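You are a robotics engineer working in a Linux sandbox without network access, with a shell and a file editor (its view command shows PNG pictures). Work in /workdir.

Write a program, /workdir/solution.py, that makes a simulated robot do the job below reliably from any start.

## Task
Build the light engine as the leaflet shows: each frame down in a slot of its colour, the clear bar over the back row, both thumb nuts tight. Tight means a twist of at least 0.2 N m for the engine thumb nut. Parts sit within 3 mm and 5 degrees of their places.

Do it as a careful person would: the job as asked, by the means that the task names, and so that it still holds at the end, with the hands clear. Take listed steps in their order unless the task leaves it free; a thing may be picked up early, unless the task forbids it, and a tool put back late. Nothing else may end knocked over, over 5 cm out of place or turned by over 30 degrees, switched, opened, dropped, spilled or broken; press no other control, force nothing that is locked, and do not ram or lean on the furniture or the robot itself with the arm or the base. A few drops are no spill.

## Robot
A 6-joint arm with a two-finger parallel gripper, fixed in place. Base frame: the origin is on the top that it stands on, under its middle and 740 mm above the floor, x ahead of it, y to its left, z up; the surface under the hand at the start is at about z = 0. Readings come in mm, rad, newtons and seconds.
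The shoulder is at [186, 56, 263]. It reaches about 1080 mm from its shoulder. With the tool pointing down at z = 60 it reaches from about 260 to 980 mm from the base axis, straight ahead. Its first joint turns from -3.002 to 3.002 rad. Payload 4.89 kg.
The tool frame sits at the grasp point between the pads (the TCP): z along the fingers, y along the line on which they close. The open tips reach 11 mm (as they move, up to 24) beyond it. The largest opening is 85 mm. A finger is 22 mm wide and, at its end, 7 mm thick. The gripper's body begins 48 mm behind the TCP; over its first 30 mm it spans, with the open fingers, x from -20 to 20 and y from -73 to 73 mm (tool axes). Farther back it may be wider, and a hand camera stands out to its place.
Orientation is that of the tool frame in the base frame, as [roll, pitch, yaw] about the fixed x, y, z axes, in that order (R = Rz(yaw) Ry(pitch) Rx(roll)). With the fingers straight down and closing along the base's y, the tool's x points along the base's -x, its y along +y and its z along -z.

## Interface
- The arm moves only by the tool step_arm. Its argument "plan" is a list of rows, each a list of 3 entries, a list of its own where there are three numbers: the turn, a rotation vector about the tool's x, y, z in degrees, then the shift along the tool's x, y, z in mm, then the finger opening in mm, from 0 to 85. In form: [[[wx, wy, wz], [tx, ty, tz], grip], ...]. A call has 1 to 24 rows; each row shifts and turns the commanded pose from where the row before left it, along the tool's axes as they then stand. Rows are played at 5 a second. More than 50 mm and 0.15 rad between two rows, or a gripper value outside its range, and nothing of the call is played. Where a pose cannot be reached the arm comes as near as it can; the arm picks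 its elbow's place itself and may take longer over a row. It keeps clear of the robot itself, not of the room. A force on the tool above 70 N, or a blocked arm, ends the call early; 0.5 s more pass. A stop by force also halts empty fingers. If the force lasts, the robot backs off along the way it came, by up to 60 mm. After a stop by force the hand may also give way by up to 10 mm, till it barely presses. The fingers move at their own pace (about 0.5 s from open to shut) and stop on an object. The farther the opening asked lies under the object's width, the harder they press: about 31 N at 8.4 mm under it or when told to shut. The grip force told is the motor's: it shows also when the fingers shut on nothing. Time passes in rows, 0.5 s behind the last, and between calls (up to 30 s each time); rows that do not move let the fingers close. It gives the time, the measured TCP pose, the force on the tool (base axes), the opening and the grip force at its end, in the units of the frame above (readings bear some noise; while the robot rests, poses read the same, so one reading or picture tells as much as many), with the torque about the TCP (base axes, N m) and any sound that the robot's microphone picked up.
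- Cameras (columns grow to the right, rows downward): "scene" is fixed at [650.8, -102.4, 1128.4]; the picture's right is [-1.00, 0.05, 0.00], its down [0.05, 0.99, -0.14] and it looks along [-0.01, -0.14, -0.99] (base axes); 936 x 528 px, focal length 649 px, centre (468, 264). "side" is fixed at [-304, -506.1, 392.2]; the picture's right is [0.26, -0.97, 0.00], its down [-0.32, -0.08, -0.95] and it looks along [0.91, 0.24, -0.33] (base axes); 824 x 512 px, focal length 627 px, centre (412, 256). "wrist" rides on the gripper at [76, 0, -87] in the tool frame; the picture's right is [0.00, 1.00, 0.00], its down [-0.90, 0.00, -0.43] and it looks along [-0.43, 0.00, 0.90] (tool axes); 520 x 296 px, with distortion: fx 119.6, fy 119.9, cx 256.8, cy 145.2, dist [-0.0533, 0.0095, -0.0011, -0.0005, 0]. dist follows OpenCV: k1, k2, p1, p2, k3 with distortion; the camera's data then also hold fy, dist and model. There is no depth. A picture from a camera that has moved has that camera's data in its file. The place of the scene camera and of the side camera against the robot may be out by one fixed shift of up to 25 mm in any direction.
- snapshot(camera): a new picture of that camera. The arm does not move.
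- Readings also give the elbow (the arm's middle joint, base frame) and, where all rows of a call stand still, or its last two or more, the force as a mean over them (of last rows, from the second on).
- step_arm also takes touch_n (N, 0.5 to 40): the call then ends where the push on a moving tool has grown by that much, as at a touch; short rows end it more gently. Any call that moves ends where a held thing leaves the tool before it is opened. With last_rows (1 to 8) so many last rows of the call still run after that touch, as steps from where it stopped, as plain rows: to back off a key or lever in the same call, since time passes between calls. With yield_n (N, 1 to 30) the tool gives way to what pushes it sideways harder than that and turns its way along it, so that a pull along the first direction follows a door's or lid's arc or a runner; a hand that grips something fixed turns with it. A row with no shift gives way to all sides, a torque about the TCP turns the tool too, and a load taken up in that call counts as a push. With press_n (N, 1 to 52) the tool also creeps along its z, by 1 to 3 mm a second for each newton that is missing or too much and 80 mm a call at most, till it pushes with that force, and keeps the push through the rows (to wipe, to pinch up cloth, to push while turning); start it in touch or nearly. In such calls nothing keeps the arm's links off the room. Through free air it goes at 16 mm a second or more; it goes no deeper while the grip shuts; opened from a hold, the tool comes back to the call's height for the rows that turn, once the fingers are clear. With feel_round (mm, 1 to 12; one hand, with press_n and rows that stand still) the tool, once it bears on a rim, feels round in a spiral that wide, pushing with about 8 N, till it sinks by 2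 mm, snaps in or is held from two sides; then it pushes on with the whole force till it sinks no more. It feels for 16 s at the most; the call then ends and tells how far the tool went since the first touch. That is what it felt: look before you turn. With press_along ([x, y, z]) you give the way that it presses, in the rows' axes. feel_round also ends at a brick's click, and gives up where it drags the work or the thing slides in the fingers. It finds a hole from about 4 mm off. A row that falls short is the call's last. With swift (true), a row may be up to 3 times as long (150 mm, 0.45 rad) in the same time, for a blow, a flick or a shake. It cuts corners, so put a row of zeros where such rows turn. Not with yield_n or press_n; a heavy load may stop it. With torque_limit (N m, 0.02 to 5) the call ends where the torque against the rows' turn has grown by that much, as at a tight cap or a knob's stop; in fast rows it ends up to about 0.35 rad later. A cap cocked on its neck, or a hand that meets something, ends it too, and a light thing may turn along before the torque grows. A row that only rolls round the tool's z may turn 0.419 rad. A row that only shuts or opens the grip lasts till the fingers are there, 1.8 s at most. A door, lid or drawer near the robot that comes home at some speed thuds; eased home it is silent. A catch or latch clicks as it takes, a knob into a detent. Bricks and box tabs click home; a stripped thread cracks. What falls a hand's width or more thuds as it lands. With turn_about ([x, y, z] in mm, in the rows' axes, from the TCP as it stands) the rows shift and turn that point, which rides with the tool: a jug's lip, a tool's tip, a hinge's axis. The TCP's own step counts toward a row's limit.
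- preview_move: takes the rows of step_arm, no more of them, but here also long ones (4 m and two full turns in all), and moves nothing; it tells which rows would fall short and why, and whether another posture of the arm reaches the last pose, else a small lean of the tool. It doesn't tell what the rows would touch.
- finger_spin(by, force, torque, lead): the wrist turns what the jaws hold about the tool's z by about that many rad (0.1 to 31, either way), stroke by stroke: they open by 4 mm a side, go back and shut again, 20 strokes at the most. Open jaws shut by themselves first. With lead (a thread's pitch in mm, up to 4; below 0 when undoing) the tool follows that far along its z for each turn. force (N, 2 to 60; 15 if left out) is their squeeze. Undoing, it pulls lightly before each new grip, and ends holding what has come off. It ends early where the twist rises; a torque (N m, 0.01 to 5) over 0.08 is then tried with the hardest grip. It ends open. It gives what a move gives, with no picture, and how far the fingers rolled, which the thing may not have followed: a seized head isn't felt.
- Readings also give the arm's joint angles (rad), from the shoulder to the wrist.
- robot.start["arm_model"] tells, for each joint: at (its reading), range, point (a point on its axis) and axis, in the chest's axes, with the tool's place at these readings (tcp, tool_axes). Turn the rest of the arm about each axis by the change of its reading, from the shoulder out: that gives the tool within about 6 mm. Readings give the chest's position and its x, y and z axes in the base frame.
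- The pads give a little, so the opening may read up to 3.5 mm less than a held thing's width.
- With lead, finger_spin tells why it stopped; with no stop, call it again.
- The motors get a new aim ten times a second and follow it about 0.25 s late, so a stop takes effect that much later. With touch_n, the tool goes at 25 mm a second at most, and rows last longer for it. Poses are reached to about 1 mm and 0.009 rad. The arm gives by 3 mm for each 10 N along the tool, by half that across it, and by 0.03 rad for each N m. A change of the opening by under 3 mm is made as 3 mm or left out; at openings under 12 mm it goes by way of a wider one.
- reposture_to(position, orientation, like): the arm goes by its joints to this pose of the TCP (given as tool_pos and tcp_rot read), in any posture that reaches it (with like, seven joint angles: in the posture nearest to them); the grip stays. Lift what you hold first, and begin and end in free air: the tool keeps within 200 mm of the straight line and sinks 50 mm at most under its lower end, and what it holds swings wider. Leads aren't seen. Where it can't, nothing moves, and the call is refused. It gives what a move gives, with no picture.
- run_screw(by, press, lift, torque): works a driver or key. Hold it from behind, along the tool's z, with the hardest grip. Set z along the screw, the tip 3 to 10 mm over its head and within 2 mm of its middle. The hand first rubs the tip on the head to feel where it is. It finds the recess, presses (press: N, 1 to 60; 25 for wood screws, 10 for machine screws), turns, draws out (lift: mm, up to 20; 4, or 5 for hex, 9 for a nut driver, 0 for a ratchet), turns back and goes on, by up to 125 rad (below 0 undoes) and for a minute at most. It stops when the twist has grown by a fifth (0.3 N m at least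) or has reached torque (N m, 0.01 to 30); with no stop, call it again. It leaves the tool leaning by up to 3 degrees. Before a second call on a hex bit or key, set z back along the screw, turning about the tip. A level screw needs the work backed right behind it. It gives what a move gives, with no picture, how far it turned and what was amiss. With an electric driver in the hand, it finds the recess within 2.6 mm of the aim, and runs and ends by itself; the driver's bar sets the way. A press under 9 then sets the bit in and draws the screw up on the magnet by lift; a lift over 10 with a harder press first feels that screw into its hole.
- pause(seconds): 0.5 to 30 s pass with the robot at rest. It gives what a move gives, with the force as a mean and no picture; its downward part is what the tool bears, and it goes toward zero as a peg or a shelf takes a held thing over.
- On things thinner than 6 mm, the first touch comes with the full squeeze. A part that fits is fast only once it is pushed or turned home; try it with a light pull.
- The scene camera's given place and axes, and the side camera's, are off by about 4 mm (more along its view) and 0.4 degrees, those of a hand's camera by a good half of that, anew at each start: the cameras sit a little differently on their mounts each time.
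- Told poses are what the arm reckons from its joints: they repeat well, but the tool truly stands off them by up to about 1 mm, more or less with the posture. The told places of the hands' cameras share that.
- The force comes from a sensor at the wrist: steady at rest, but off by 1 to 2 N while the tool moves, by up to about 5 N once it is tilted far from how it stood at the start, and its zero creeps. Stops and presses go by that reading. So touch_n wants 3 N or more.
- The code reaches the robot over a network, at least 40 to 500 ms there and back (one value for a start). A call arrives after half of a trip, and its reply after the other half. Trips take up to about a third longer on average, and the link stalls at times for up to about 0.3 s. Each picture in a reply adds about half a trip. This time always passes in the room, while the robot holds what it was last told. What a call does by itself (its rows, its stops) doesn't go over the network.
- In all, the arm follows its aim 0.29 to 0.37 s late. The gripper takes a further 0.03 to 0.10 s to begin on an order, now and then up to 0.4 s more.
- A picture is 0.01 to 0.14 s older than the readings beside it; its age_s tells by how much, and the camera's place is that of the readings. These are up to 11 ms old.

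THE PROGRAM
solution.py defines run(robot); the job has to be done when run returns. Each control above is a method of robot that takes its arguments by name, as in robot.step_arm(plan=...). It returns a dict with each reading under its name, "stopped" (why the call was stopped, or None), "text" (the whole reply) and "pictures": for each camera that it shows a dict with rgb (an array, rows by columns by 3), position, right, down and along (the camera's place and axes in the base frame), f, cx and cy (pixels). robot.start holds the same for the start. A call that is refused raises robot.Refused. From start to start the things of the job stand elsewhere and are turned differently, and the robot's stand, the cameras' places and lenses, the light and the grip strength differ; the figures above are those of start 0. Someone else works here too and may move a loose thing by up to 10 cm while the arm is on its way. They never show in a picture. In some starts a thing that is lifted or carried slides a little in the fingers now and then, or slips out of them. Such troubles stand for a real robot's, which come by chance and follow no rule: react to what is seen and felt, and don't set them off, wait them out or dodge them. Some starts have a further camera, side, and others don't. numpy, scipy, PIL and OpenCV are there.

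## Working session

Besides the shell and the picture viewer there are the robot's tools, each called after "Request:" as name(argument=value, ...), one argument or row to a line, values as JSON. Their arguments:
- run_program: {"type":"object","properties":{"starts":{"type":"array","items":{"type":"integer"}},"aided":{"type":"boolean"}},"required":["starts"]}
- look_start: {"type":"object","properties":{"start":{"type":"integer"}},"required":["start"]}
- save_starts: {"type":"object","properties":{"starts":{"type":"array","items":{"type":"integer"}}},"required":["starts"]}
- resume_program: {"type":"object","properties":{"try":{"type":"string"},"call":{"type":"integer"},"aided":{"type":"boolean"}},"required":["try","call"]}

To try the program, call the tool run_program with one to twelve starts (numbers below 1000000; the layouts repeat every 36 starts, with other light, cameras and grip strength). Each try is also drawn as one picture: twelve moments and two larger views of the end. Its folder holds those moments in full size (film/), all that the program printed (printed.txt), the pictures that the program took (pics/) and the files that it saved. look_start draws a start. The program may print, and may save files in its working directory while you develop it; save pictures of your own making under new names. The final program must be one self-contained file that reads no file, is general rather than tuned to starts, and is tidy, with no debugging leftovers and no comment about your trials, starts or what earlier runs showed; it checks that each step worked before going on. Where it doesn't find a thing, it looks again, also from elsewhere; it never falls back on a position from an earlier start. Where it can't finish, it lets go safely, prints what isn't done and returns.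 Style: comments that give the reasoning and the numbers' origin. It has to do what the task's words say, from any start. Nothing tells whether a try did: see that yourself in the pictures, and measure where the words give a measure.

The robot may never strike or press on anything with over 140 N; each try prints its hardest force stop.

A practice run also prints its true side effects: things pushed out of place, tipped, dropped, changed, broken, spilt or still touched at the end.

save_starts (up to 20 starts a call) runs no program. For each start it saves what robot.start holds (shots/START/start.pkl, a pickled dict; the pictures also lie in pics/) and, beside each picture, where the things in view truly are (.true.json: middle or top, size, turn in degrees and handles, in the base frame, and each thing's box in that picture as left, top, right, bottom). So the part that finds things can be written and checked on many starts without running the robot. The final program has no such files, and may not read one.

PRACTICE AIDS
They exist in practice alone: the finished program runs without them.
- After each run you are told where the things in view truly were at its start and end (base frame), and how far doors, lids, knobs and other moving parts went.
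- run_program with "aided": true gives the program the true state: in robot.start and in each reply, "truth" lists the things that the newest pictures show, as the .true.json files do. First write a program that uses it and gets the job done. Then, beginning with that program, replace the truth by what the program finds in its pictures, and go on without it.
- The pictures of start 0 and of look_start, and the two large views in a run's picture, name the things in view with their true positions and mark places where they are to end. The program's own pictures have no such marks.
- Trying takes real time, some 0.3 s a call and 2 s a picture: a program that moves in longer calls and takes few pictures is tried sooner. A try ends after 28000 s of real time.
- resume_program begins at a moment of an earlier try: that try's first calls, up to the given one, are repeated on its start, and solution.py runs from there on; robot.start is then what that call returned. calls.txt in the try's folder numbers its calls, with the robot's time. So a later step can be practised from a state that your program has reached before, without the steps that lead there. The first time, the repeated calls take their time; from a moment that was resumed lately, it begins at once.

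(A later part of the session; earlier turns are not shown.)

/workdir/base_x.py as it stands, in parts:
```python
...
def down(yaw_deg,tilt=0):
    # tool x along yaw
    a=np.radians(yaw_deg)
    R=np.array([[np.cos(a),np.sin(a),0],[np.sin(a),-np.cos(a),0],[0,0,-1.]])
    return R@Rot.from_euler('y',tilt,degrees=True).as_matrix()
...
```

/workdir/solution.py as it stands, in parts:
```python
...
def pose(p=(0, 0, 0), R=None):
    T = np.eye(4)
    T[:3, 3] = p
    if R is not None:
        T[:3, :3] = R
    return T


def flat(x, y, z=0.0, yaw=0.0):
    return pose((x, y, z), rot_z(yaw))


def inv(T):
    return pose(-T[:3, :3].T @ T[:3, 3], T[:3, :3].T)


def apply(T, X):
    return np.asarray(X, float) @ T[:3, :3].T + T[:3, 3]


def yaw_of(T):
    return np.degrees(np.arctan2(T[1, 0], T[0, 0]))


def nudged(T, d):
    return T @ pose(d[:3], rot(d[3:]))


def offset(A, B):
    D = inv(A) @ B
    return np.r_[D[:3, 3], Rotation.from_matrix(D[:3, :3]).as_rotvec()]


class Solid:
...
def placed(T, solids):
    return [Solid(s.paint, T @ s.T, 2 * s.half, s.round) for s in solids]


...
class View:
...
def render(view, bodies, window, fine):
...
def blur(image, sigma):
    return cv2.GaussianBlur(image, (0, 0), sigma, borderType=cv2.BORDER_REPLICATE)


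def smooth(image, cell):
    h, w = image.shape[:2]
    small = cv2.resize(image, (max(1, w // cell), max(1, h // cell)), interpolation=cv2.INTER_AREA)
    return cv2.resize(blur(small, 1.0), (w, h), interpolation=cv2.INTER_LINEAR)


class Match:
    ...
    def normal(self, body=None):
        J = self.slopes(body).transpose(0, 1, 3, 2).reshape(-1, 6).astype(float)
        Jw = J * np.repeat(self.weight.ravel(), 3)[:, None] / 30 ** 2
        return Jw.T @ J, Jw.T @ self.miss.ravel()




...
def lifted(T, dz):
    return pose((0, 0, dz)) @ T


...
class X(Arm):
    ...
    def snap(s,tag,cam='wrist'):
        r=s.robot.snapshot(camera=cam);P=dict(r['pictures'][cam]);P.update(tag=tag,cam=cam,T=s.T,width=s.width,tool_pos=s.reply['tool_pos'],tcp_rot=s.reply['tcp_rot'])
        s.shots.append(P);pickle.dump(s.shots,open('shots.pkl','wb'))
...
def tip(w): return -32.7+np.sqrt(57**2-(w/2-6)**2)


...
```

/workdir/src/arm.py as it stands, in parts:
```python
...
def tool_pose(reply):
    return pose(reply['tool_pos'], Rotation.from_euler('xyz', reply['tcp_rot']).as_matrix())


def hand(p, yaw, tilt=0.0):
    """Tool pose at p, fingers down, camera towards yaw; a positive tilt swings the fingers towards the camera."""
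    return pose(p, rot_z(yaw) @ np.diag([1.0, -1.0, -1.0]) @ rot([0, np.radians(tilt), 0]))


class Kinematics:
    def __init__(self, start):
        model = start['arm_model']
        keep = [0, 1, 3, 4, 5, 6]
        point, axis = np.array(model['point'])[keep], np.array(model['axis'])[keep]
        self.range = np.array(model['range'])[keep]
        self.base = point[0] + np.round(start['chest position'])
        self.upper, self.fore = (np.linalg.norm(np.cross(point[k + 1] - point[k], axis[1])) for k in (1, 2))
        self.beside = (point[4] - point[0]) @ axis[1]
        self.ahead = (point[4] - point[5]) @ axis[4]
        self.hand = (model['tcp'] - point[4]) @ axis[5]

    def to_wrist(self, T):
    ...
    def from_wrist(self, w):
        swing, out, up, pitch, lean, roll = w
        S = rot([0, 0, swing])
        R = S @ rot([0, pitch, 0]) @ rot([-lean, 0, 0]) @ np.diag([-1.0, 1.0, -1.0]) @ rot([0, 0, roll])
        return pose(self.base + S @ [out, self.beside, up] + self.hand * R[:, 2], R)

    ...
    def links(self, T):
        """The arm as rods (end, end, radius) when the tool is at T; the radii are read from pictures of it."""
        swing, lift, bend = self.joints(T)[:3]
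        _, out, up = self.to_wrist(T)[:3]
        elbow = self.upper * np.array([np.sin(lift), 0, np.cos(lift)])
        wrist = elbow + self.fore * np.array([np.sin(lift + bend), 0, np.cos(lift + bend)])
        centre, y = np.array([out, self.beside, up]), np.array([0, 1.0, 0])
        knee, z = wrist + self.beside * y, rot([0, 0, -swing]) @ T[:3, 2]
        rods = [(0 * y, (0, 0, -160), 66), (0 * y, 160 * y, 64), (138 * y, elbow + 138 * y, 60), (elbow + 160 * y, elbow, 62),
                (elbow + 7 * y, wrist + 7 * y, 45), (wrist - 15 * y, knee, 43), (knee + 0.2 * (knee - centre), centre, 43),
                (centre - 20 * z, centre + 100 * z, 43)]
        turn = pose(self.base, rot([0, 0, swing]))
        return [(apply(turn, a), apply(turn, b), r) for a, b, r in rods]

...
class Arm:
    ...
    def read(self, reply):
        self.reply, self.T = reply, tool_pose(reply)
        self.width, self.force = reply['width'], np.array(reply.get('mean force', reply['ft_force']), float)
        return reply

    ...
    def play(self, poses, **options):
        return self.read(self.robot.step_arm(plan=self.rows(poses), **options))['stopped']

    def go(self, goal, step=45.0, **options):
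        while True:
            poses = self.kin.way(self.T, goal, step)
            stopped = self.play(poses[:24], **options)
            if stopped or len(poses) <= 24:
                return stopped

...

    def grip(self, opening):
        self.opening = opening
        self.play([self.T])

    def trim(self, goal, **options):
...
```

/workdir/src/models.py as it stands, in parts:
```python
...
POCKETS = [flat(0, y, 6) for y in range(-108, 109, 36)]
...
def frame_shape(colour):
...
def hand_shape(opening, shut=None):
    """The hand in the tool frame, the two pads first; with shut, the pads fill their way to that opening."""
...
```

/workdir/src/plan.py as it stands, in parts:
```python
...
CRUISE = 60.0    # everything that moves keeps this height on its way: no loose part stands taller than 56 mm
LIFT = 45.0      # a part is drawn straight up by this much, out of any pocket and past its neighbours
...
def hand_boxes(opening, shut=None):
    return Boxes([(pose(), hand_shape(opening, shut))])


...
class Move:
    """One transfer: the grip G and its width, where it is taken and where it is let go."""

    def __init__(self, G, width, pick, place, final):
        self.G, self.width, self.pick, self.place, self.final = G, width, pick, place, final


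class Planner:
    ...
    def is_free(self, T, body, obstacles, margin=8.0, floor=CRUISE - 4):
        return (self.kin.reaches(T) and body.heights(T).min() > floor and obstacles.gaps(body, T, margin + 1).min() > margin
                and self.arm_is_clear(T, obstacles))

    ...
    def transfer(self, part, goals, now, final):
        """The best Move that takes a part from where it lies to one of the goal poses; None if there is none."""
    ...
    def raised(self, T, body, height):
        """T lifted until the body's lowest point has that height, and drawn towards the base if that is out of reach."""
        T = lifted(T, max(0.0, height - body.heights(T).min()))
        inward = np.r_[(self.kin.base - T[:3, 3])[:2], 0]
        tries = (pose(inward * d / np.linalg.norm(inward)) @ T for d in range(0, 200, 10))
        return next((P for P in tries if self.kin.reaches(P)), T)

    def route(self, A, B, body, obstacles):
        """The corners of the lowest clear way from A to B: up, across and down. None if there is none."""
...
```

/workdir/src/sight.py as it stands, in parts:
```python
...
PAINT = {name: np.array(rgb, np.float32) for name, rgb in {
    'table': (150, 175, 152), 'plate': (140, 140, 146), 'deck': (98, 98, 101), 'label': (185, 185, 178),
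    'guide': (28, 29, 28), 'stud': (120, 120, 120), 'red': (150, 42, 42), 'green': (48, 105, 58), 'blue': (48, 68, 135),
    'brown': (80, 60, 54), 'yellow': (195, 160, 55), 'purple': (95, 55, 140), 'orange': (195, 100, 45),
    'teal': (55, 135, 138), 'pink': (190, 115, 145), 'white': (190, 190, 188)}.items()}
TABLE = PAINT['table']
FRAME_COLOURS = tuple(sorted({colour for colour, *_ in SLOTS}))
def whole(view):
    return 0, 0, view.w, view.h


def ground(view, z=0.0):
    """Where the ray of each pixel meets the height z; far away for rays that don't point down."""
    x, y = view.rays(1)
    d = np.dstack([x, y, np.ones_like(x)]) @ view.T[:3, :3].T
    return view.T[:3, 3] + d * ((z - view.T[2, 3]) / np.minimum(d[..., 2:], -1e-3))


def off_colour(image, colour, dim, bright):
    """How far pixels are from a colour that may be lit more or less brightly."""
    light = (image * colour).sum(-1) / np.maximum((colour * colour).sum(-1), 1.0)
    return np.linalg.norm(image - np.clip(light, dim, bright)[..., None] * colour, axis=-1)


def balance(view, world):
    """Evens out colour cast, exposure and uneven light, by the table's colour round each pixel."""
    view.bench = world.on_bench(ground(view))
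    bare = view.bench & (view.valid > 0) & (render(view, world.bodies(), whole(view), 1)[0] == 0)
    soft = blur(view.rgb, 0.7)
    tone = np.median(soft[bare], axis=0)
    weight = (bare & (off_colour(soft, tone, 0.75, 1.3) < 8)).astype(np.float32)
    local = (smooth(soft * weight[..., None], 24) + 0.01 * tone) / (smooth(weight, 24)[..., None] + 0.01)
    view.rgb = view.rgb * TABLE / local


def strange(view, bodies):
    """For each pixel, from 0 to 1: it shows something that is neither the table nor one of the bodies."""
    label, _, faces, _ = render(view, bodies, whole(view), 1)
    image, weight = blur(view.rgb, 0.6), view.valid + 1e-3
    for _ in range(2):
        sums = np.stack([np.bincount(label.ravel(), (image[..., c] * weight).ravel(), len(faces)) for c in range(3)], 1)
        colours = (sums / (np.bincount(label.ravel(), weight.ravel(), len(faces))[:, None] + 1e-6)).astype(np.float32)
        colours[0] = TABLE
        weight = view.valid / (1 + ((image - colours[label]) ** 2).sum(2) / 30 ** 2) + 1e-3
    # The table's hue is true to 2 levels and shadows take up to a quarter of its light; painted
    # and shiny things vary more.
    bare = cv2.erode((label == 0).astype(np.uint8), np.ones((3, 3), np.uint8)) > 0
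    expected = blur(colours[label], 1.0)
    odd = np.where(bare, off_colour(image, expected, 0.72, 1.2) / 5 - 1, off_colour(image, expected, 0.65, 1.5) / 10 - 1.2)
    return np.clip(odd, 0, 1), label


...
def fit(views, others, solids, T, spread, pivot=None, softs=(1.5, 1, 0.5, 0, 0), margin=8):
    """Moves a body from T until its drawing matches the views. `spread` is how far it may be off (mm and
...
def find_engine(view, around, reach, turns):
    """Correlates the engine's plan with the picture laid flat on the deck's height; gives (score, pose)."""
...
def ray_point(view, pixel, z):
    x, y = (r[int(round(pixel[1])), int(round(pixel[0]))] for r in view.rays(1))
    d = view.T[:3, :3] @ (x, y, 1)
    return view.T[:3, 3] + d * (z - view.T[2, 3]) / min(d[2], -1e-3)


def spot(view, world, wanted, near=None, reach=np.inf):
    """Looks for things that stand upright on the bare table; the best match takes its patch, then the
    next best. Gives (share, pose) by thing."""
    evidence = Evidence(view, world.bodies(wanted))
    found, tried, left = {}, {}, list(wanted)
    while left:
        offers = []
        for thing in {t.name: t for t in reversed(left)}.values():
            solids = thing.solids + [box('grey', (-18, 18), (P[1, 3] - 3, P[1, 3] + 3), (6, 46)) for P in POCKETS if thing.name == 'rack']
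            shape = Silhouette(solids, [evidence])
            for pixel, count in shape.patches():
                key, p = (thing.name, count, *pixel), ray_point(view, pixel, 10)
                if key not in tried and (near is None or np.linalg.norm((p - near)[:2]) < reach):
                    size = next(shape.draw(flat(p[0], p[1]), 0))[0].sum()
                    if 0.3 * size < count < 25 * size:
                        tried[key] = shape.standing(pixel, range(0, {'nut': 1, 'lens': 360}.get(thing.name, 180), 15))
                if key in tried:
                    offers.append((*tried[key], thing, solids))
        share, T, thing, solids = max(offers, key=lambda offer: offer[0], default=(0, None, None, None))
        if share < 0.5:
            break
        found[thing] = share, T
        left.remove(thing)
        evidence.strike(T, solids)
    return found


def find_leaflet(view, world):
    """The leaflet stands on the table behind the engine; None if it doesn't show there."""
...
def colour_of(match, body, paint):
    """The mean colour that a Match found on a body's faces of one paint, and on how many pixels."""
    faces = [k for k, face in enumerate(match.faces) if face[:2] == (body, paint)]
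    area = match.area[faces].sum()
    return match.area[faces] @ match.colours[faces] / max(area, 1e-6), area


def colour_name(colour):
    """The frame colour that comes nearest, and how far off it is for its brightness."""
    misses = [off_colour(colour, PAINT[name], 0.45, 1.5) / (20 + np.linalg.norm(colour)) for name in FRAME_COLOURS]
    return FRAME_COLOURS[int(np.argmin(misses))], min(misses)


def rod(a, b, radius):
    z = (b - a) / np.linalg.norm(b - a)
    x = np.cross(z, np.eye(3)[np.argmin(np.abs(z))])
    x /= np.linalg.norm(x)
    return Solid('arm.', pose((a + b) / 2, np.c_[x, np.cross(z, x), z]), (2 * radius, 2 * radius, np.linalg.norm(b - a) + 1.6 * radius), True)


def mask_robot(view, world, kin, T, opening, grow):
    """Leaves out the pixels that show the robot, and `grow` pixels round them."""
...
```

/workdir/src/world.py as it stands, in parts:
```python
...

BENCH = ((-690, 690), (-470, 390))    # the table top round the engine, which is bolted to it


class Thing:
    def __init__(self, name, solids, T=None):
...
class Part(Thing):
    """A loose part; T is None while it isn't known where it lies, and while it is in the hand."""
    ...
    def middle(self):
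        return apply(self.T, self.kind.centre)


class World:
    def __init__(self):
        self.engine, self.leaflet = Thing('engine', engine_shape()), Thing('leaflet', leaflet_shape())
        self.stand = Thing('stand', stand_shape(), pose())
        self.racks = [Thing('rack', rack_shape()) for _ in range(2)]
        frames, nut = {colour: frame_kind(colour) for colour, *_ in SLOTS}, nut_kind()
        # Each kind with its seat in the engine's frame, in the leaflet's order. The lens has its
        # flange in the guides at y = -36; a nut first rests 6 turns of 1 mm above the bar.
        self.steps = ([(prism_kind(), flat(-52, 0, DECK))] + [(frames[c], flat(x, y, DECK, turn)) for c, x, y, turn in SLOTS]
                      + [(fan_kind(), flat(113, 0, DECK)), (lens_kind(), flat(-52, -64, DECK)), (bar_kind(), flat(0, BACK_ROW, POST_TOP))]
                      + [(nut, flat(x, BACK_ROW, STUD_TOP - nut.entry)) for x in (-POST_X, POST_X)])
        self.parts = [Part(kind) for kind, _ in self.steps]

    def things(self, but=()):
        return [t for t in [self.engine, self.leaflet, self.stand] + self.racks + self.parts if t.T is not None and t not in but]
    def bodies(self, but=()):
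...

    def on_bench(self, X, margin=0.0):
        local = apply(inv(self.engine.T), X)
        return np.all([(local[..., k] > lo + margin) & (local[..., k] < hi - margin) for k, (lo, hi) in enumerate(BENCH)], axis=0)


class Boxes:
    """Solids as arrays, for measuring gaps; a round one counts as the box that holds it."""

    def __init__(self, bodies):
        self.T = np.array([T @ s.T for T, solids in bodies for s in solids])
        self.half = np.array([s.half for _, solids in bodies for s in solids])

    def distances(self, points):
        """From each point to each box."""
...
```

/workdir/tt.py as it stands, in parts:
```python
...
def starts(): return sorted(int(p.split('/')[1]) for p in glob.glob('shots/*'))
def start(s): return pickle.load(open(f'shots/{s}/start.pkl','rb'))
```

View /workdir/v/a0.png

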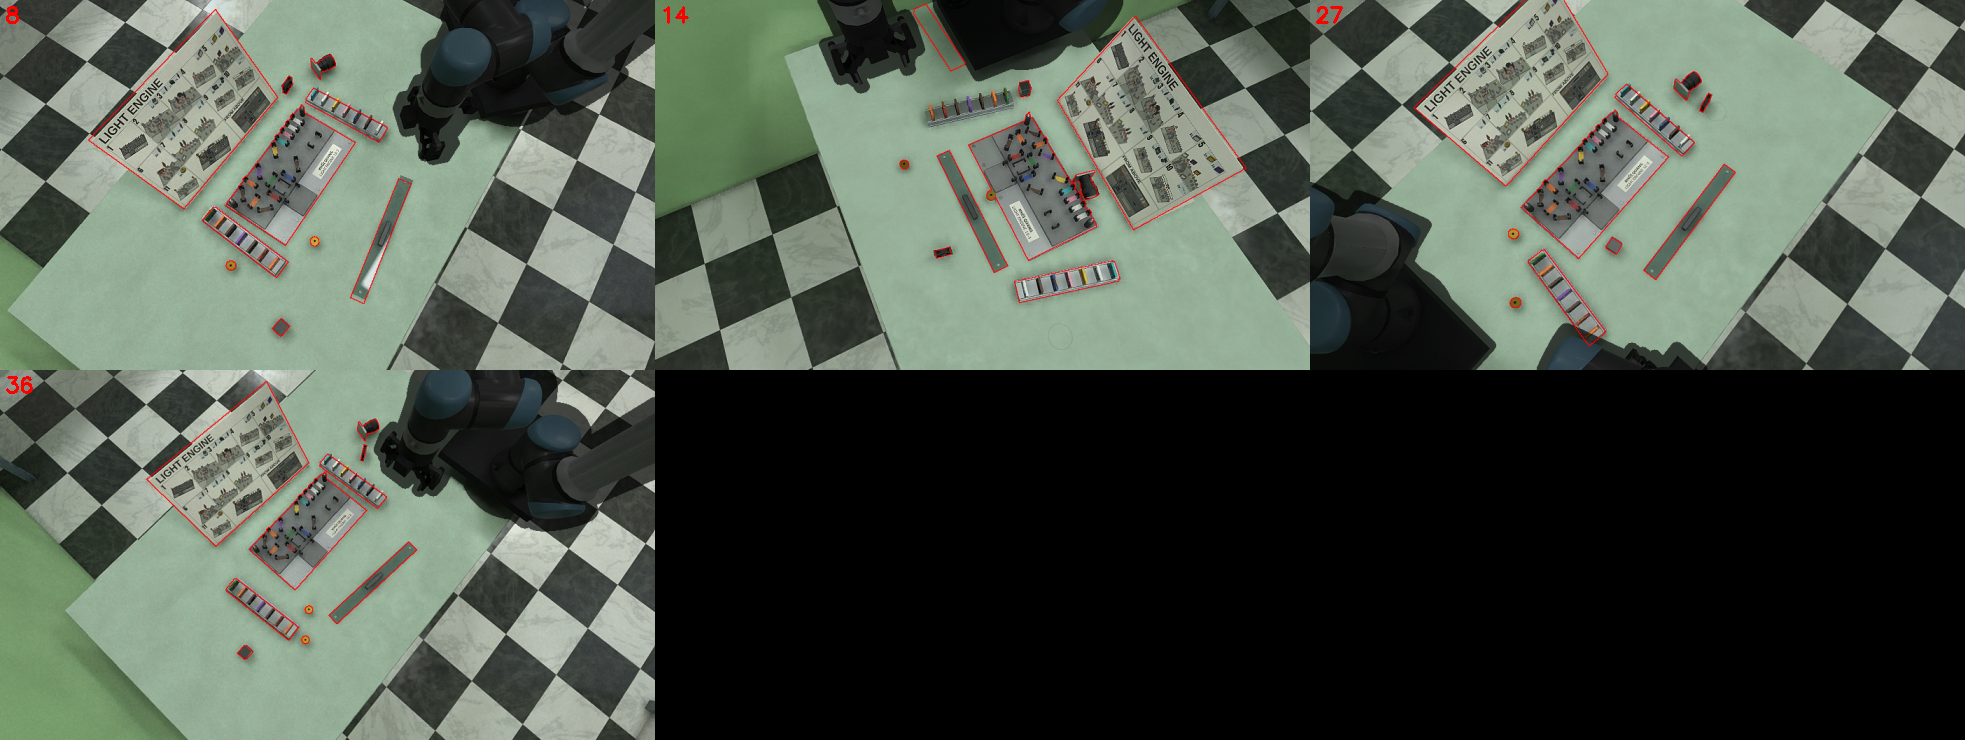

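```bash
cd /workdir && python3 - <<'EOF'
s=open('src/sight.py').read()
old=s[s.index("def balance"):s.index("def strange")]
new='''def balance(view, world):
    """Evens out colour cast, exposure and uneven light, by the table's colour round each pixel, and
    adds the bare table that shows to what is known of its extent."""
    floor = ground(view)
    bare = world.near_engine(floor) & (view.valid > 0) & (render(view, world.bodies(), whole(view), 1)[0] == 0)
    soft = blur(view.rgb, 0.7)
    tone = np.median(soft[bare], axis=0)
    weight = (bare & (off_colour(soft, tone, 0.75, 1.3) < 8)).astype(np.float32)
    local = (smooth(soft * weight[..., None], 24) + 0.01 * tone) / (smooth(weight, 24)[..., None] + 0.01)
    view.rgb = view.rgb * TABLE / local
    world.widen_bench(floor[cv2.erode(weight, np.ones((9, 9), np.uint8)) > 0])
    view.bench = world.on_bench(floor)


'''
s=s.replace(old,new)
s=s.replace("def spot(view, world, wanted, near=None, reach=np.inf):","def spot(view, world, wanted, near=None, reach=np.inf, enough=0.68):").replace("if share < 0.5:","if share < enough:")
open('src/sight.py','w').write(s)
s=open('src/world.py').read()
s=s.replace("BENCH = ((-690, 690), (-470, 390))    # the table top round the engine, which is bolted to it\n\n\n","")
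old=s[s.index("    def on_bench"):s.index("class Boxes")]
new='''    def near_engine(self, X):
        """The table reaches no farther from the engine, which is bolted to it."""
        local = apply(inv(self.engine.T), X)
        return (np.abs(local[..., 0]) < 690) & (np.abs(local[..., 1] + 40) < 430)

    def widen_bench(self, X):
        self.bench = cv2.convexHull(np.r_[self.bench, X[:, :2]].astype(np.float32))[:, 0]

    def on_bench(self, X, margin=0.0):
        inside = np.ones(np.shape(X)[:-1], bool)
        corners = cv2.approxPolyDP(self.bench, 5, True)[:, 0]
        for a, (dx, dy) in zip(corners, np.roll(corners, -1, 0) - corners):
            inside &= dx * (X[..., 1] - a[1]) - dy * (X[..., 0] - a[0]) > margin * np.hypot(dx, dy)
        return inside


'''
s=s.replace(old,new)
s=s.replace("        self.parts = [Part(kind) for kind, _ in self.steps]\n","        self.parts = [Part(kind) for kind, _ in self.steps]\n        self.bench = np.zeros((0, 2), np.float32)    # outline of the table top, as far as it has been seen\n")
open('src/world.py','w').write(s)
EOF
cat > src/eyes.py <<'EOF'
from sight import *
from plan import *
from arm import *


class Failure(Exception):
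    """The job can't be carried on."""


class Rig:
    """The arm with its cameras: moves along clear routes and takes pictures in true places."""

    def __init__(self, robot):
        self.robot, self.arm, self.world = robot, Arm(robot), World()
        self.kin = self.arm.kin
        self.planner = Planner(self.world, self.kin)
        self.mount = np.zeros(6)    # how the hand camera sits off its told place
        self.fixed = {}             # the true places of the fixed cameras
        self.held = self.G = None   # the part in the hand, and the tool's pose in that part's frame

    def view(self, camera='wrist'):
        view = View(self.arm.read(self.robot.snapshot(camera=camera))['pictures'][camera])
        view.T = nudged(view.T, self.mount) if camera == 'wrist' else self.fixed.get(camera, view.T)
        mask_robot(view, self.world, self.kin, self.arm.T, self.arm.width, 2 if camera == 'wrist' else 8)
        return view

    def body(self):
        """What rides on the wrist, in the tool frame."""
        load = [(inv(self.G), self.held.solids)] if self.held else []
        return Boxes([(pose(), hand_shape(min(self.arm.width, 85.0)))] + load)

    def travel(self, goal):
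        """Goes to a pose by a clear route; False if there is none or the arm doesn't get there."""
        corners = self.planner.route(self.arm.T, goal, self.body(), self.planner.obstacles())
        for T in corners or []:
            d = offset(self.arm.T, T)
            if np.linalg.norm(d[:3]) > 1.5 or np.linalg.norm(d[3:]) > 0.015:
                if self.arm.go(T, 30.0 if self.held else 45.0) or not self.arm.is_at(T, 6):
                    return False
        return corners is not None

    def lookouts(self, point, height, yaws):
        """Free poses from which the hand camera sees a point, from the sides `yaws`; the handiest first."""
        body, obstacles, found = self.body(), self.planner.obstacles(), []
        for (k, yaw), tilt, dz in itertools.product(enumerate(yaws), (0, 20, -20, 40, -40), (0, 50, 100)):
            T = hand((point[0], point[1], 0), yaw, tilt) @ pose((0, 0, -height - dz))
            if self.planner.is_free(T, body, obstacles, 15):
                found.append((k + abs(tilt) / 10 + dz / 40, T))
        return [T for _, T in sorted(found, key=lambda f: f[0])]

    def look(self, point, height, yaws):
        """A balanced picture of a point by the hand camera; None if no lookout can be reached."""
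        for T in self.lookouts(point, height, yaws)[:3]:
            if self.travel(T):
                view = self.view()
                balance(view, self.world)
                return view
        return None

    def yaws_from(self, yaw, count):
        """Sides spread evenly from `yaw`, those nearest to the camera's present one first."""
        return sorted(yaw + np.arange(count) * 360 / count, key=lambda y: -np.cos(np.radians(y - yaw_of(self.arm.T))))


class Survey(Rig):
    """Finds out where everything stands."""

    def find_engine_in_scene(self):
        for swing in (0.0, 0.5, -1.0):
            if swing:
                self.arm.go(self.kin.from_wrist(self.kin.to_wrist(self.arm.T) + (swing, 0, 0, 0, 0, 0)))
            view = self.view('scene')
            score, T = find_engine(view, flat(*ray_point(view, view.c, 0)[:2]), 400, range(0, 360, 4))
            if score > 0.6:
                self.world.engine.T = fit([view], [], self.world.engine.solids, T, (20, 20, 0, 0, 0, 5), softs=(3, 3, 2, 1))[0]
                return view
        raise Failure('the engine is not to be seen')

    def align(self, view):
        """Moves a fixed camera's place until its picture agrees with where the engine is."""
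        engine = self.world.engine
        seen = find_engine(view, engine.T, 40, (-2, 0, 2))[1]
        seen = fit([view], [], engine.solids, seen, (20, 20, 0, 0, 0, 5), softs=(3, 2))[0]
        view.T = engine.T @ inv(seen) @ view.T
        seen = fit([view], [], engine.solids, engine.T, (20, 20, 20, 0.5, 0.5, 0.5), view.T, (2, 1, 0.5, 0.5))[0]
        view.T = engine.T @ inv(seen) @ view.T

    def calibrate(self):
        """The engine, seen from four sides, gives both its own pose and the hand camera's true place."""
        engine, seen = self.world.engine, []
        for yaw in self.yaws_from(yaw_of(engine.T), 4):
            if any(self.travel(T) for T in self.lookouts(engine.T[:3, 3], 130, [yaw, yaw + 30, yaw - 30])[:3]):
                view = self.view()
                score, T = find_engine(view, engine.T, 48, range(-4, 5, 2))
                T = fit([view], [], engine.solids, T, (10, 10, 3, 0.5, 0.5, 3), softs=(3, 2, 1.5, 1))[0]
                T, (match,) = fit([view], [], engine.solids, T, (20, 20, 20, 5, 5, 5), softs=(1, 0.5, 0, 0, 0))
                if score > 0.5:
                    # Beyond the picture's own scatter, told tool poses are off by some 0.2 mm and 0.04 degrees.
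                    scatter = 9 * np.linalg.inv(match.normal()[0]) + np.diag([0.2 ** 2] * 3 + [0.0007 ** 2] * 3)
                    seen.append((view.T, inv(T) @ view.T, np.linalg.cholesky(np.linalg.inv(scatter)).T))
        if len(seen) < 2:
            raise Failure('the hand camera does not find the engine')

        def misses(x):
            T = engine.T @ flat(x[6], x[7], 0, x[8])
            return np.concatenate([firm @ offset(T @ local, nudged(told, x[:6])) for told, local, firm in seen] + [x[:3] / 3, x[3:6] / 0.006])

        x = least_squares(misses, np.zeros(9), x_scale='jac').x
        self.mount, engine.T = x[:6], engine.T @ flat(x[6], x[7], 0, x[8])

    def note(self, view, near=None, reach=np.inf):
        """Enters the racks and upright loose parts that a view shows and that have no place yet."""
        wanted = [t for t in self.world.racks + self.world.parts if t.T is None and t.name not in FRAME_COLOURS and t is not self.held]
        for thing, (_, T) in spot(view, self.world, wanted, near, reach).items():
            thing.T = T

    def read_rack(self, rack):
        """Settles a rack's pose by the hand camera and gives the colours in its pockets."""
        solids = rack.solids + [Solid(s.paint.replace('white', str(k)), P @ s.T, 2 * s.half) for k, P in enumerate(POCKETS) for s in frame_shape('white')]
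        views = []
        for yaw in self.yaws_from(yaw_of(rack.T), 2):
            view = self.look(rack.T[:3, 3], 110, [yaw + 35, yaw - 35, yaw, yaw + 70, yaw - 70])
            views += [view] if view else []
        found = spot(views[0], self.world, [rack], rack.T[:3, 3], 150, 0.5) if views else {}
        if not found:
            return None
        others = self.world.bodies([rack])
        rack.T, matches = fit(views, others, solids, found[rack][1], (10, 10, 0, 0, 0, 4), softs=(4, 3, 2, 1, 0.5, 0))
        colours = [[colour_of(match, 0, str(k)) for match in matches] for k in range(len(POCKETS))]
        return [sum(c * area for c, area in row) / (sum(area for _, area in row) + 1e-6) for row in colours]

    def survey(self):
        world = self.world
        scene = self.find_engine_in_scene()
        self.align(scene)
        balance(scene, world)
        world.leaflet.T = find_leaflet(scene, world)
        self.calibrate()
        scene = scene
        self.align(scene)
        self.fixed['scene'] = scene.T
        balance(scene, world)
        world.leaflet.T = find_leaflet(scene, world)
        self.note(scene)
        for x, y in ((0, -250), (300, 0), (-300, 0), (400, -250), (-400, -250)):
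            if all(t.T is not None for t in world.racks + world.parts if t.name not in FRAME_COLOURS):
                break
            view = self.look(apply(world.engine.T, (x, y, 0)), 200, self.yaws_from(0, 4))
            scene = self.view('scene')
            balance(scene, world)
            for v in [scene] + ([view] if view else []):
                self.note(v)
        pockets = []
        for rack in world.racks:
            colours = self.read_rack(rack)
            pockets += [(rack, P, c) for P, c in zip(POCKETS, colours)]
        frames = [p for p in world.parts if p.name in FRAME_COLOURS]
        costs = np.array([[colour_miss(c, p.name) for p in frames] for _, _, c in pockets])
        for i, j in zip(*linear_sum_assignment(costs)):
            frames[j].rack, frames[j].T = pockets[i][0], pockets[i][0].T @ pockets[i][1]
EOF
cat > src/job.py <<'EOF'
from eyes import *


class Job(Survey):
    def settle(self, part, view):
        """Settles the pose of a part near which the hand hovers; False if it isn't there."""
        world = self.world
        if part.rack:
            rack = part.rack
            load = [p for p in world.parts if p.rack is rack]
            solids = rack.solids + [s for p in load for s in placed(inv(rack.T) @ p.T, p.solids)]
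            T, _ = fit([view], world.bodies([rack] + load), solids, rack.T, (3, 3, 0, 0, 0, 1), softs=(2, 1, 0.5))
            shift = T @ inv(rack.T)
            for thing in [rack] + load:
                thing.T = shift @ thing.T
            part.T, matches = fit([view], world.bodies([part]), part.solids, part.T, (1.5, 1.5, 0, 0, 0, 1.5), softs=(0.5, 0, 0))
            return True
        found = spot(view, world, [part], part.middle(), 60, 0.55)
        if found:
            part.T = fit([view], world.bodies([part]), part.solids, found[part][1], (4, 4, 0, 0, 0, 6))[0]
        return bool(found)

    def hover(self, stance, part):
        """The pose above a stance from which the hand looks and goes down."""
        return self.planner.raised(lifted(stance.T, LIFT), hand_boxes(stance.opening), CRUISE)

    def descend(self, goal, step, touch):
        d = goal[:3, 3] - self.arm.T[:3, 3]
        return self.arm.shift(d, max(step, np.linalg.norm(d) / 23), touch_n=touch)

    def pick(self, part, move):
        arm, stance = self.arm, move.pick
        above = lifted(stance.T, max(LIFT, arm.T[2, 3] - stance.T[2, 3]))
        if arm.opening != stance.opening:
            arm.grip(stance.opening)
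        if not self.travel(above) or arm.trim(above) or self.descend(stance.T, 4, 5) or arm.trim(stance.T, touch_n=5):
            self.retreat()
            return False
        arm.grip(0)
        if abs(arm.width - move.width + 1) > 3.5:
            arm.grip(stance.opening)
            self.retreat()
            return False
        self.held, self.G = part, inv(part.T) @ arm.T
        self.G[:3, 3] -= self.G[:3, 1] * ((self.G[:3, 3] - move.G[:3, 3]) @ self.G[:3, 1])
        part.T = part.rack = None
        arm.play([lifted(arm.T, dz) for dz in (4, 8, 14, 22, 33, LIFT)])
        return self.holds(move)

    def holds(self, move):
        return abs(self.arm.width - move.width + 1) < 3.5

    def retreat(self):
        self.arm.shift((0, 0, LIFT), 15)

    def aim(self, seat):
        """A look at the seat and at the part in the hand; gives the tool pose that seats it."""
        world, part, view = self.world, self.held, self.view()
        fitted = [s for p in world.parts if p.fitted for s in placed(inv(world.engine.T) @ p.T, p.solids)]
        others = world.bodies([world.engine] + [p for p in world.parts if p.fitted])
        load = self.arm.T @ inv(self.G)
        engine, _ = fit([view], others + [(load, part.solids)], world.engine.solids + fitted, world.engine.T, (1, 1, 0.3, 0, 0, 0.15), softs=(0.5, 0))
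        load, _ = fit([view], others + [(engine, world.engine.solids + fitted)], part.solids, load, (1.5, 0.3, 3, 0.3, 4, 0.5), self.arm.T)
        self.seen = offset(world.engine.T, engine), offset(inv(self.G), inv(self.arm.T) @ load), offset(self.arm.T, load @ self.G)
        return engine @ seat @ self.G

    def insert(self, move, seat):
        arm, part, world = self.arm, self.held, self.world
        seat = inv(world.engine.T) @ move.place.T @ inv(move.G)
        entry = part.kind.entry
        above = self.planner.raised(lifted(move.place.T, entry + 10), self.body(), CRUISE)
        if not self.travel(above) or not self.holds(move):
            return False
        for dx, dy in ((0, 0), (1.5, 0), (-1.5, 0), (0, 1.5), (0, -1.5)):
            goal = self.aim(seat) @ pose((dx, dy, 0))
            over = lifted(goal, entry + 6)
            arm.play([lifted(goal, arm.T[2, 3] - goal[2, 3])])
            if self.descend(over, 5, 6) or arm.trim(over, touch_n=6):
                pass
            for _ in range(4):
                z = arm.T[2, 3]
                self.descend(pose((*arm.T[:2, 3], goal[2, 3] - 3)), 1.5, 8)
                if arm.T[2, 3] - goal[2, 3] < 1 or z - arm.T[2, 3] < 0.3 or not self.holds(move):
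                    break
            if not self.holds(move):
                return False
            if arm.T[2, 3] - goal[2, 3] < 0.4 * entry:
                arm.grip(move.place.opening)
                self.held, part.T, part.fitted = None, world.engine.T @ seat, True
                self.retreat()
                return True
            arm.shift((0, 0, entry + 12 + goal[2, 3] - arm.T[2, 3]), 5)
        return False

    def tighten(self, nut):
        arm = self.arm
        p = nut.T[:3, 3]
        yaws = sorted(range(0, 360, 30), key=lambda yaw: abs(self.kin.to_wrist(hand(p, yaw))[5]))
        T = hand((p[0], p[1], p[2] + 9 + tip(25)), yaws[0])
        arm.grip(40)
        self.travel(lifted(T, 30)), arm.trim(lifted(T, 30))
        self.descend(T, 3, 5)
        for _ in range(8):
            reply = arm.read(self.robot.finger_spin(by=12.5, force=15, lead=1.0, torque=0.3))
            if reply['stopped']:
                break
        arm.opening = 40
        nut.T = lifted(nut.T, -6.5)
        self.retreat()

    def fit_part(self, kind, seat):
        world = self.world
        for attempt in range(3):
            parts = [p for p in world.parts if p.kind is kind and not p.fitted and p.T is not None]
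            if not parts:
                return False
            part = parts[0]
            goals = [world.engine.T @ seat]
            move = self.planner.transfer(part, goals, self.arm.T, True)
            if move is None:
                return False
            self.arm.opening = move.pick.opening
            self.travel(self.hover(move.pick, part))
            view = self.view()
            balance(view, world)
            if not self.settle(part, view):
                continue
            move = self.planner.transfer(part, goals, self.arm.T, True)
            if move and self.pick(part, move) and self.insert(move, seat):
                self.view()
                if kind.name == 'nut':
                    self.tighten(part)
                return True
            if self.held:
                self.held = None
                self.arm.grip(40)
                self.view()
                self.look(self.arm.T[:3, 3], 130, self.yaws_from(0, 4))
                self.view('scene')
                return False
        return False

    def build(self):
        self.survey()
        for kind, seat in self.world.steps:
            print(kind.name, self.fit_part(kind, seat))
        self.look(self.world.engine.T[:3, 3], 130, self.yaws_from(0, 4))


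def run(robot):
    Job(robot).build()
EOF
python3 - <<'EOF'
s=open('/workdir/src/sight.py').read()
old=s[s.index("def colour_name"):s.index("def rod(")]
new='''def colour_miss(colour, name):
    """How far a colour is from a paint, for its brightness."""
    return off_colour(colour, PAINT[name], 0.45, 1.5) / (20 + np.linalg.norm(colour))


def colour_name(colour):
    name = min(FRAME_COLOURS, key=lambda name: colour_miss(colour, name))
    return name, colour_miss(colour, name)


'''
open('/workdir/src/sight.py','w').write(s.replace(old,new))
s=open('/workdir/src/arm.py').read()
s=s.replace("    def grip(self, opening):","""    def is_at(self, T, within):
        d = offset(self.T, T)
        return np.linalg.norm(d[:3]) < within and np.linalg.norm(d[3:]) < within / 100

    def grip(self, opening):""")
open('/workdir/src/arm.py','w').write(s)
EOF
cat > dev.py <<'EOF'
# ---- development only: tracing and saved pictures ----
import pickle, time as _time, os as _os
np.set_printoptions(suppress=True, precision=1, linewidth=220)
_N = [0]
_LOG = open('log.txt', 'w')
def _say(*a):
    print(*a, file=_LOG, flush=True)
def _p(T):
    if T is None: return 'None'
    return '(%.1f %.1f %.1f y%.1f u%.1f)' % (*T[:3, 3], yaw_of(T), np.degrees(np.arccos(np.clip(abs(T[2, 2]), 0, 1))))
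def _fmt(x):
    if isinstance(x, np.ndarray) and x.shape == (4, 4): return _p(x)
    if isinstance(x, np.ndarray) and x.size < 10: return str(x)
    if isinstance(x, Thing): return '<%s %s>' % (x.name, _p(x.T))
    if isinstance(x, Kind): return x.name
    if isinstance(x, Move): return 'Move(w%.0f %s o%.0f -> %s o%.0f %s)' % (x.width, _p(x.pick.T), x.pick.opening, _p(x.place.T), x.place.opening, x.final)
    if isinstance(x, (list, tuple)): return '[' + ' '.join(_fmt(y) for y in x[:16]) + ']'
    if isinstance(x, dict): return '{' + ' '.join('%s:%s' % (_fmt(k), _fmt(v)) for k, v in x.items()) + '}'
    if isinstance(x, (float, np.floating)): return '%.2f' % x
    if isinstance(x, (bool, int, str, np.bool_, type(None))): return str(x)
    return type(x).__name__
_D = [0]
def _trace(owner, name):
    f = owner[name] if isinstance(owner, dict) else getattr(owner, name)
    def g(*a, **k):
        _say('  ' * _D[0] + '>', name, ' '.join(_fmt(x) for x in a if not isinstance(x, (Rig, World, Planner))))
        _D[0] += 1; t = _time.process_time()
        try: r = f(*a, **k)
        finally: _D[0] -= 1
        _say('  ' * _D[0] + '<', name, _fmt(r), '[%.1fs]' % (_time.process_time() - t))
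        return r
    if isinstance(owner, dict): owner[name] = g
    else: setattr(owner, name, g)
class _Spy:
    def __init__(s, robot): s._r = robot; s.start = robot.start; s.Refused = robot.Refused; s.n = 0
    def __getattr__(s, name):
        f = getattr(s._r, name)
        def g(**k):
            s.n += 1
            r = f(**k); s.last = r
            if name == 'preview_move':
                _say('  ' * _D[0] + '#%d preview' % s.n, r['text'][:150].replace('\n', ' ')); return r
            if name != 'snapshot':
                extra = {a: b for a, b in k.items() if a != 'plan'}
                _say('  ' * _D[0] + '#%d %s %s rows%d t%.0f' % (s.n, name[:4], extra or '', len(k.get('plan', [])), r['time']), _p(tool_pose(r)), 'F', np.array(r['ft_force']), 'w%.1f' % r['width'],
                     ('STOP ' + r['stopped'][:70]) if r['stopped'] else '', r.get('fingers rolled', ''), r.get('sound', '') or r.get('sounds', ''))
            return r
        return g
def state_of(job):
    w = job.world
    return dict(engine=w.engine.T, leaflet=w.leaflet.T, racks=[r.T for r in w.racks], bench=w.bench, mount=job.mount, fixed=job.fixed,
                parts=[{**{k: v for k, v in p.__dict__.items() if k not in ('kind', 'solids', 'rack')}, 'rack': w.racks.index(p.rack) if p.rack else None} for p in w.parts],
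                held=w.parts.index(job.held) if job.held else None, G=job.G, T=job.arm.T, width=job.arm.width, opening=job.arm.opening)
_view = Rig.view
def _view_saved(self, camera='wrist'):
    v = _view(self, camera); _N[0] += 1
    _os.makedirs('views', exist_ok=True)
    pickle.dump(dict(picture=dict(self.robot.last['pictures'][camera]), camera=camera, state=state_of(self), call=self.robot.n), open('view%03d.pkl' % _N[0], 'wb'))
    _say('  ' * _D[0] + '#%d VIEW %d %s' % (self.robot.n, _N[0], camera))
    return v
Rig.view = _view_saved
for _c in (Survey, Job):
    for _n, _f in list(vars(_c).items()):
        if callable(_f) and _n not in ('holds', 'descend', 'hover', 'retreat', '__init__'): _trace(_c, _n)
_trace(Planner, 'transfer'); _trace(globals(), 'spot')
_aim = Job.aim
def _aim2(self, *a):
    r = _aim(self, *a)
    if hasattr(self, 'seen'): _say('  ' * _D[0] + 'SEEN', *[d * [1, 1, 1, 57.3, 57.3, 57.3] for d in self.seen[::2]])
    return r
Job.aim = _aim2
_run = run
def run(robot):
    pickle.dump({k: v for k, v in robot.start.items() if k not in ('pictures', 'truth')}, open('start.pkl', 'wb'))
    _run(_Spy(robot))
EOF
cat > mk.py <<'EOF'
import sys,re
files=['src/%s.py'%n for n in 'vision arm models world sight plan eyes job'.split()]+sys.argv[1:]
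out=[re.sub(r'^from (vision|arm|models|world|sight|plan|eyes|job) import \*\n','',open(f).read(),flags=re.M).strip('\n') for f in files]
open('solution.py','w').write('\n\n\n'.join(out)+'\n')
EOF
python3 mk.py dev.py && python3 -c "import solution" && rm -f log.txt
```

```text
(no output)
```

Request:
run_program(
  starts=[7],
)

```text
start 7: the program crashed; ended at 0 s after 1 calls; force stops 0; side effects: none; picture: runs/018_start7/film.png
truly, at the start (base frame, mm): relay lens middle [855.0, -211.0, 26.0], turned -170.0 degrees; red picture panel middle [861.0, -247.0, 31.0], turned -170.0 degrees; fold mirror middle [867.0, -282.0, 26.0], turned -170.0 degrees; purple dichroic mirror middle [874.0, -318.0, 26.0], turned -170.0 degrees; fold mirror middle [880.0, -353.0, 26.0], turned -170.0 degrees; relay lens middle [886.0, -389.0, 26.0], turned -170.0 degrees; green picture panel middle [892.0, -424.0, 31.0], turned -170.0 degrees; lens array middle [286.0, -216.0, 26.0], turned -165.0 degrees; fold mirror middle [296.0, -250.0, 26.0], turned -165.0 degrees; blue picture panel middle [305.0, -285.0, 31.0], turned -165.0 degrees; polarising plate middle [315.0, -320.0, 26.0], turned -165.0 degrees; yellow dichroic mirror middle [324.0, -354.0, 26.0], turned -165.0 degrees; lens array middle [334.0, -389.0, 26.0], turned -165.0 degrees; condenser lens middle [343.0, -424.0, 26.0], turned -165.0 degrees; combining prism middle [864.0, -137.0, 17.0], turned -145.0 degrees; flanged zoom lens middle [159.0, -400.0, 24.0], turned -107.0 degrees
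truly, at the end (base frame, mm): relay lens middle [855.0, -211.0, 26.0], turned -170.0 degrees; red picture panel middle [861.0, -247.0, 31.0], turned -170.0 degrees; fold mirror middle [867.0, -282.0, 26.0], turned -170.0 degrees; purple dichroic mirror middle [874.0, -318.0, 26.0], turned -170.0 degrees; fold mirror middle [880.0, -353.0, 26.0], turned -170.0 degrees; relay lens middle [886.0, -389.0, 26.0], turned -170.0 degrees; green picture panel middle [892.0, -424.0, 31.0], turned -170.0 degrees; lens array middle [286.0, -216.0, 26.0], turned -165.0 degrees; fold mirror middle [296.0, -250.0, 26.0], turned -165.0 degrees; blue picture panel middle [305.0, -285.0, 31.0], turned -165.0 degrees; polarising plate middle [315.0, -320.0, 26.0], turned -165.0 degrees; yellow dichroic mirror middle [324.0, -354.0, 26.0], turned -165.0 degrees; lens array middle [334.0, -389.0, 26.0], turned -165.0 degrees; condenser lens middle [343.0, -424.0, 26.0], turned -165.0 degrees; combining prism middle [864.0, -137.0, 17.0], turned -145.0 degrees; flanged zoom lens middle [159.0, -400.0, 24.0], turned -107.0 degrees
Traceback (most recent call last):
  File "solution.py", line 1503, in run
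    _run(_Spy(robot))
    ~~~~^^^^^^^^^^^^^
  File "solution.py", line 1426, in run
    Job(robot).build()
    ~~~~~~~~~~~~~~~~^^
  File "solution.py", line 1456, in g
    try: r = f(*a, **k)
             ~^^^^^^^^^
  File "solution.py", line 1419, in build
    self.survey()
    ~~~~~~~~~~~^^
  File "solution.py", line 1456, in g
    try: r = f(*a, **k)
             ~^^^^^^^^^
  File "solution.py", line 1250, in survey
    scene = self.find_engine_in_scene()
  File "solution.py", line 1456, in g
    try: r = f(*a, **k)
             ~^^^^^^^^^
  File "solution.py", line 1188, in find_engine_in_scene
    view = self.view('scene')
  File "solution.py", line 1484, in _view_saved
    v = _view(self, camera); _N[0] += 1
  File "solution.py", line 1138, in view
    view = View(self.arm.read(self.robot.snapshot(camera=camera))['pictures'][camera])
                ~~~~~~~~~~~~~^^^^^^^^^^^^^^^^^^^^^^^^^^^^^^^^^^^^
  File "solution.py", line 351, in read
    self.reply, self.T = reply, tool_pose(reply)
                                ~~~~~~~~~^^^^^^^
  File "solution.py", line 264, in tool_pose
    return pose(reply['tool_pos'], Rotation.from_euler('xyz', reply['tcp_rot']).as_matrix())
                ~~~~~^^^^^^^^^^^^
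KeyError: 'tool_pos'
```

```bash
cd /workdir && sed -i "s/view = View(self.arm.read(self.robot.snapshot(camera=camera))\['pictures'\]\[camera\])/view = View(self.robot.snapshot(camera=camera)['pictures'][camera])/" src/eyes.py && python3 mk.py dev.py
```

```text
(no output)
```

Request:
run_program(
  starts=[7],
)

```text
start 7: the program crashed; ended at 121 s after 51 calls; force stops 0; side effects: le panel r is still touched; picture: runs/019_start7/film.png
truly, at the start (base frame, mm): relay lens middle [855.0, -211.0, 26.0], turned -170.0 degrees; red picture panel middle [861.0, -247.0, 31.0], turned -170.0 degrees; fold mirror middle [867.0, -282.0, 26.0], turned -170.0 degrees; purple dichroic mirror middle [874.0, -318.0, 26.0], turned -170.0 degrees; fold mirror middle [880.0, -353.0, 26.0], turned -170.0 degrees; relay lens middle [886.0, -389.0, 26.0], turned -170.0 degrees; green picture panel middle [892.0, -424.0, 31.0], turned -170.0 degrees; lens array middle [286.0, -216.0, 26.0], turned -165.0 degrees; fold mirror middle [296.0, -250.0, 26.0], turned -165.0 degrees; blue picture panel middle [305.0, -285.0, 31.0], turned -165.0 degrees; polarising plate middle [315.0, -320.0, 26.0], turned -165.0 degrees; yellow dichroic mirror middle [324.0, -354.0, 26.0], turned -165.0 degrees; lens array middle [334.0, -389.0, 26.0], turned -165.0 degrees; condenser lens middle [343.0, -424.0, 26.0], turned -165.0 degrees; combining prism middle [864.0, -137.0, 17.0], turned -145.0 degrees; flanged zoom lens middle [159.0, -400.0, 24.0], turned -107.0 degrees
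truly, at the end (base frame, mm): relay lens middle [856.0, -211.0, 26.0], turned -170.0 degrees; red picture panel middle [680.0, -379.0, 85.0], turned 91.0 degrees; fold mirror middle [868.0, -282.0, 26.0], turned -170.0 degrees; purple dichroic mirror middle [874.0, -318.0, 26.0], turned -170.0 degrees; fold mirror middle [880.0, -353.0, 26.0], turned -170.0 degrees; relay lens middle [886.0, -389.0, 26.0], turned -170.0 degrees; green picture panel middle [892.0, -424.0, 31.0], turned -170.0 degrees; lens array middle [286.0, -216.0, 26.0], turned -165.0 degrees; fold mirror middle [296.0, -250.0, 26.0], turned -165.0 degrees; blue picture panel middle [305.0, -285.0, 31.0], turned -165.0 degrees; polarising plate middle [315.0, -320.0, 26.0], turned -165.0 degrees; yellow dichroic mirror middle [324.0, -354.0, 26.0], turned -165.0 degrees; lens array middle [334.0, -389.0, 26.0], turned -165.0 degrees; condenser lens middle [343.0, -424.0, 26.0], turned -165.0 degrees; combining prism middle [652.0, -380.0, 29.0], turned 180.0 degrees; flanged zoom lens middle [159.0, -400.0, 24.0], turned -107.0 degrees
prism True
Traceback (most recent call last):
  File "solution.py", line 1503, in run
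    _run(_Spy(robot))
    ~~~~^^^^^^^^^^^^^
  File "solution.py", line 1426, in run
    Job(robot).build()
    ~~~~~~~~~~~~~~~~^^
  File "solution.py", line 1456, in g
    try: r = f(*a, **k)
             ~^^^^^^^^^
  File "solution.py", line 1421, in build
    print(kind.name, self.fit_part(kind, seat))
                     ~~~~~~~~~~~~~^^^^^^^^^^^^
  File "solution.py", line 1456, in g
    try: r = f(*a, **k)
             ~^^^^^^^^^
  File "solution.py", line 1404, in fit_part
    if move and self.pick(part, move) and self.insert(move, seat):
                                          ~~~~~~~~~~~^^^^^^^^^^^^
  File "solution.py", line 1456, in g
    try: r = f(*a, **k)
             ~^^^^^^^^^
  File "solution.py", line 1352, in insert
    arm.play([lifted(goal, arm.T[2, 3] - goal[2, 3])])
    ~~~~~~~~^^^^^^^^^^^^^^^^^^^^^^^^^^^^^^^^^^^^^^^^^^
  File "solution.py", line 360, in play
    return self.read(self.robot.step_arm(plan=self.rows(poses), **options))['stopped']
                     ~~~~~~~~~~~~~~~~~~~^^^^^^^^^^^^^^^^^^^^^^^^^^^^^^^^^^
  File "solution.py", line 1468, in g
    r = f(**k); s.last = r
Refused: row 1 steps farther than a row can; nothing moved
```

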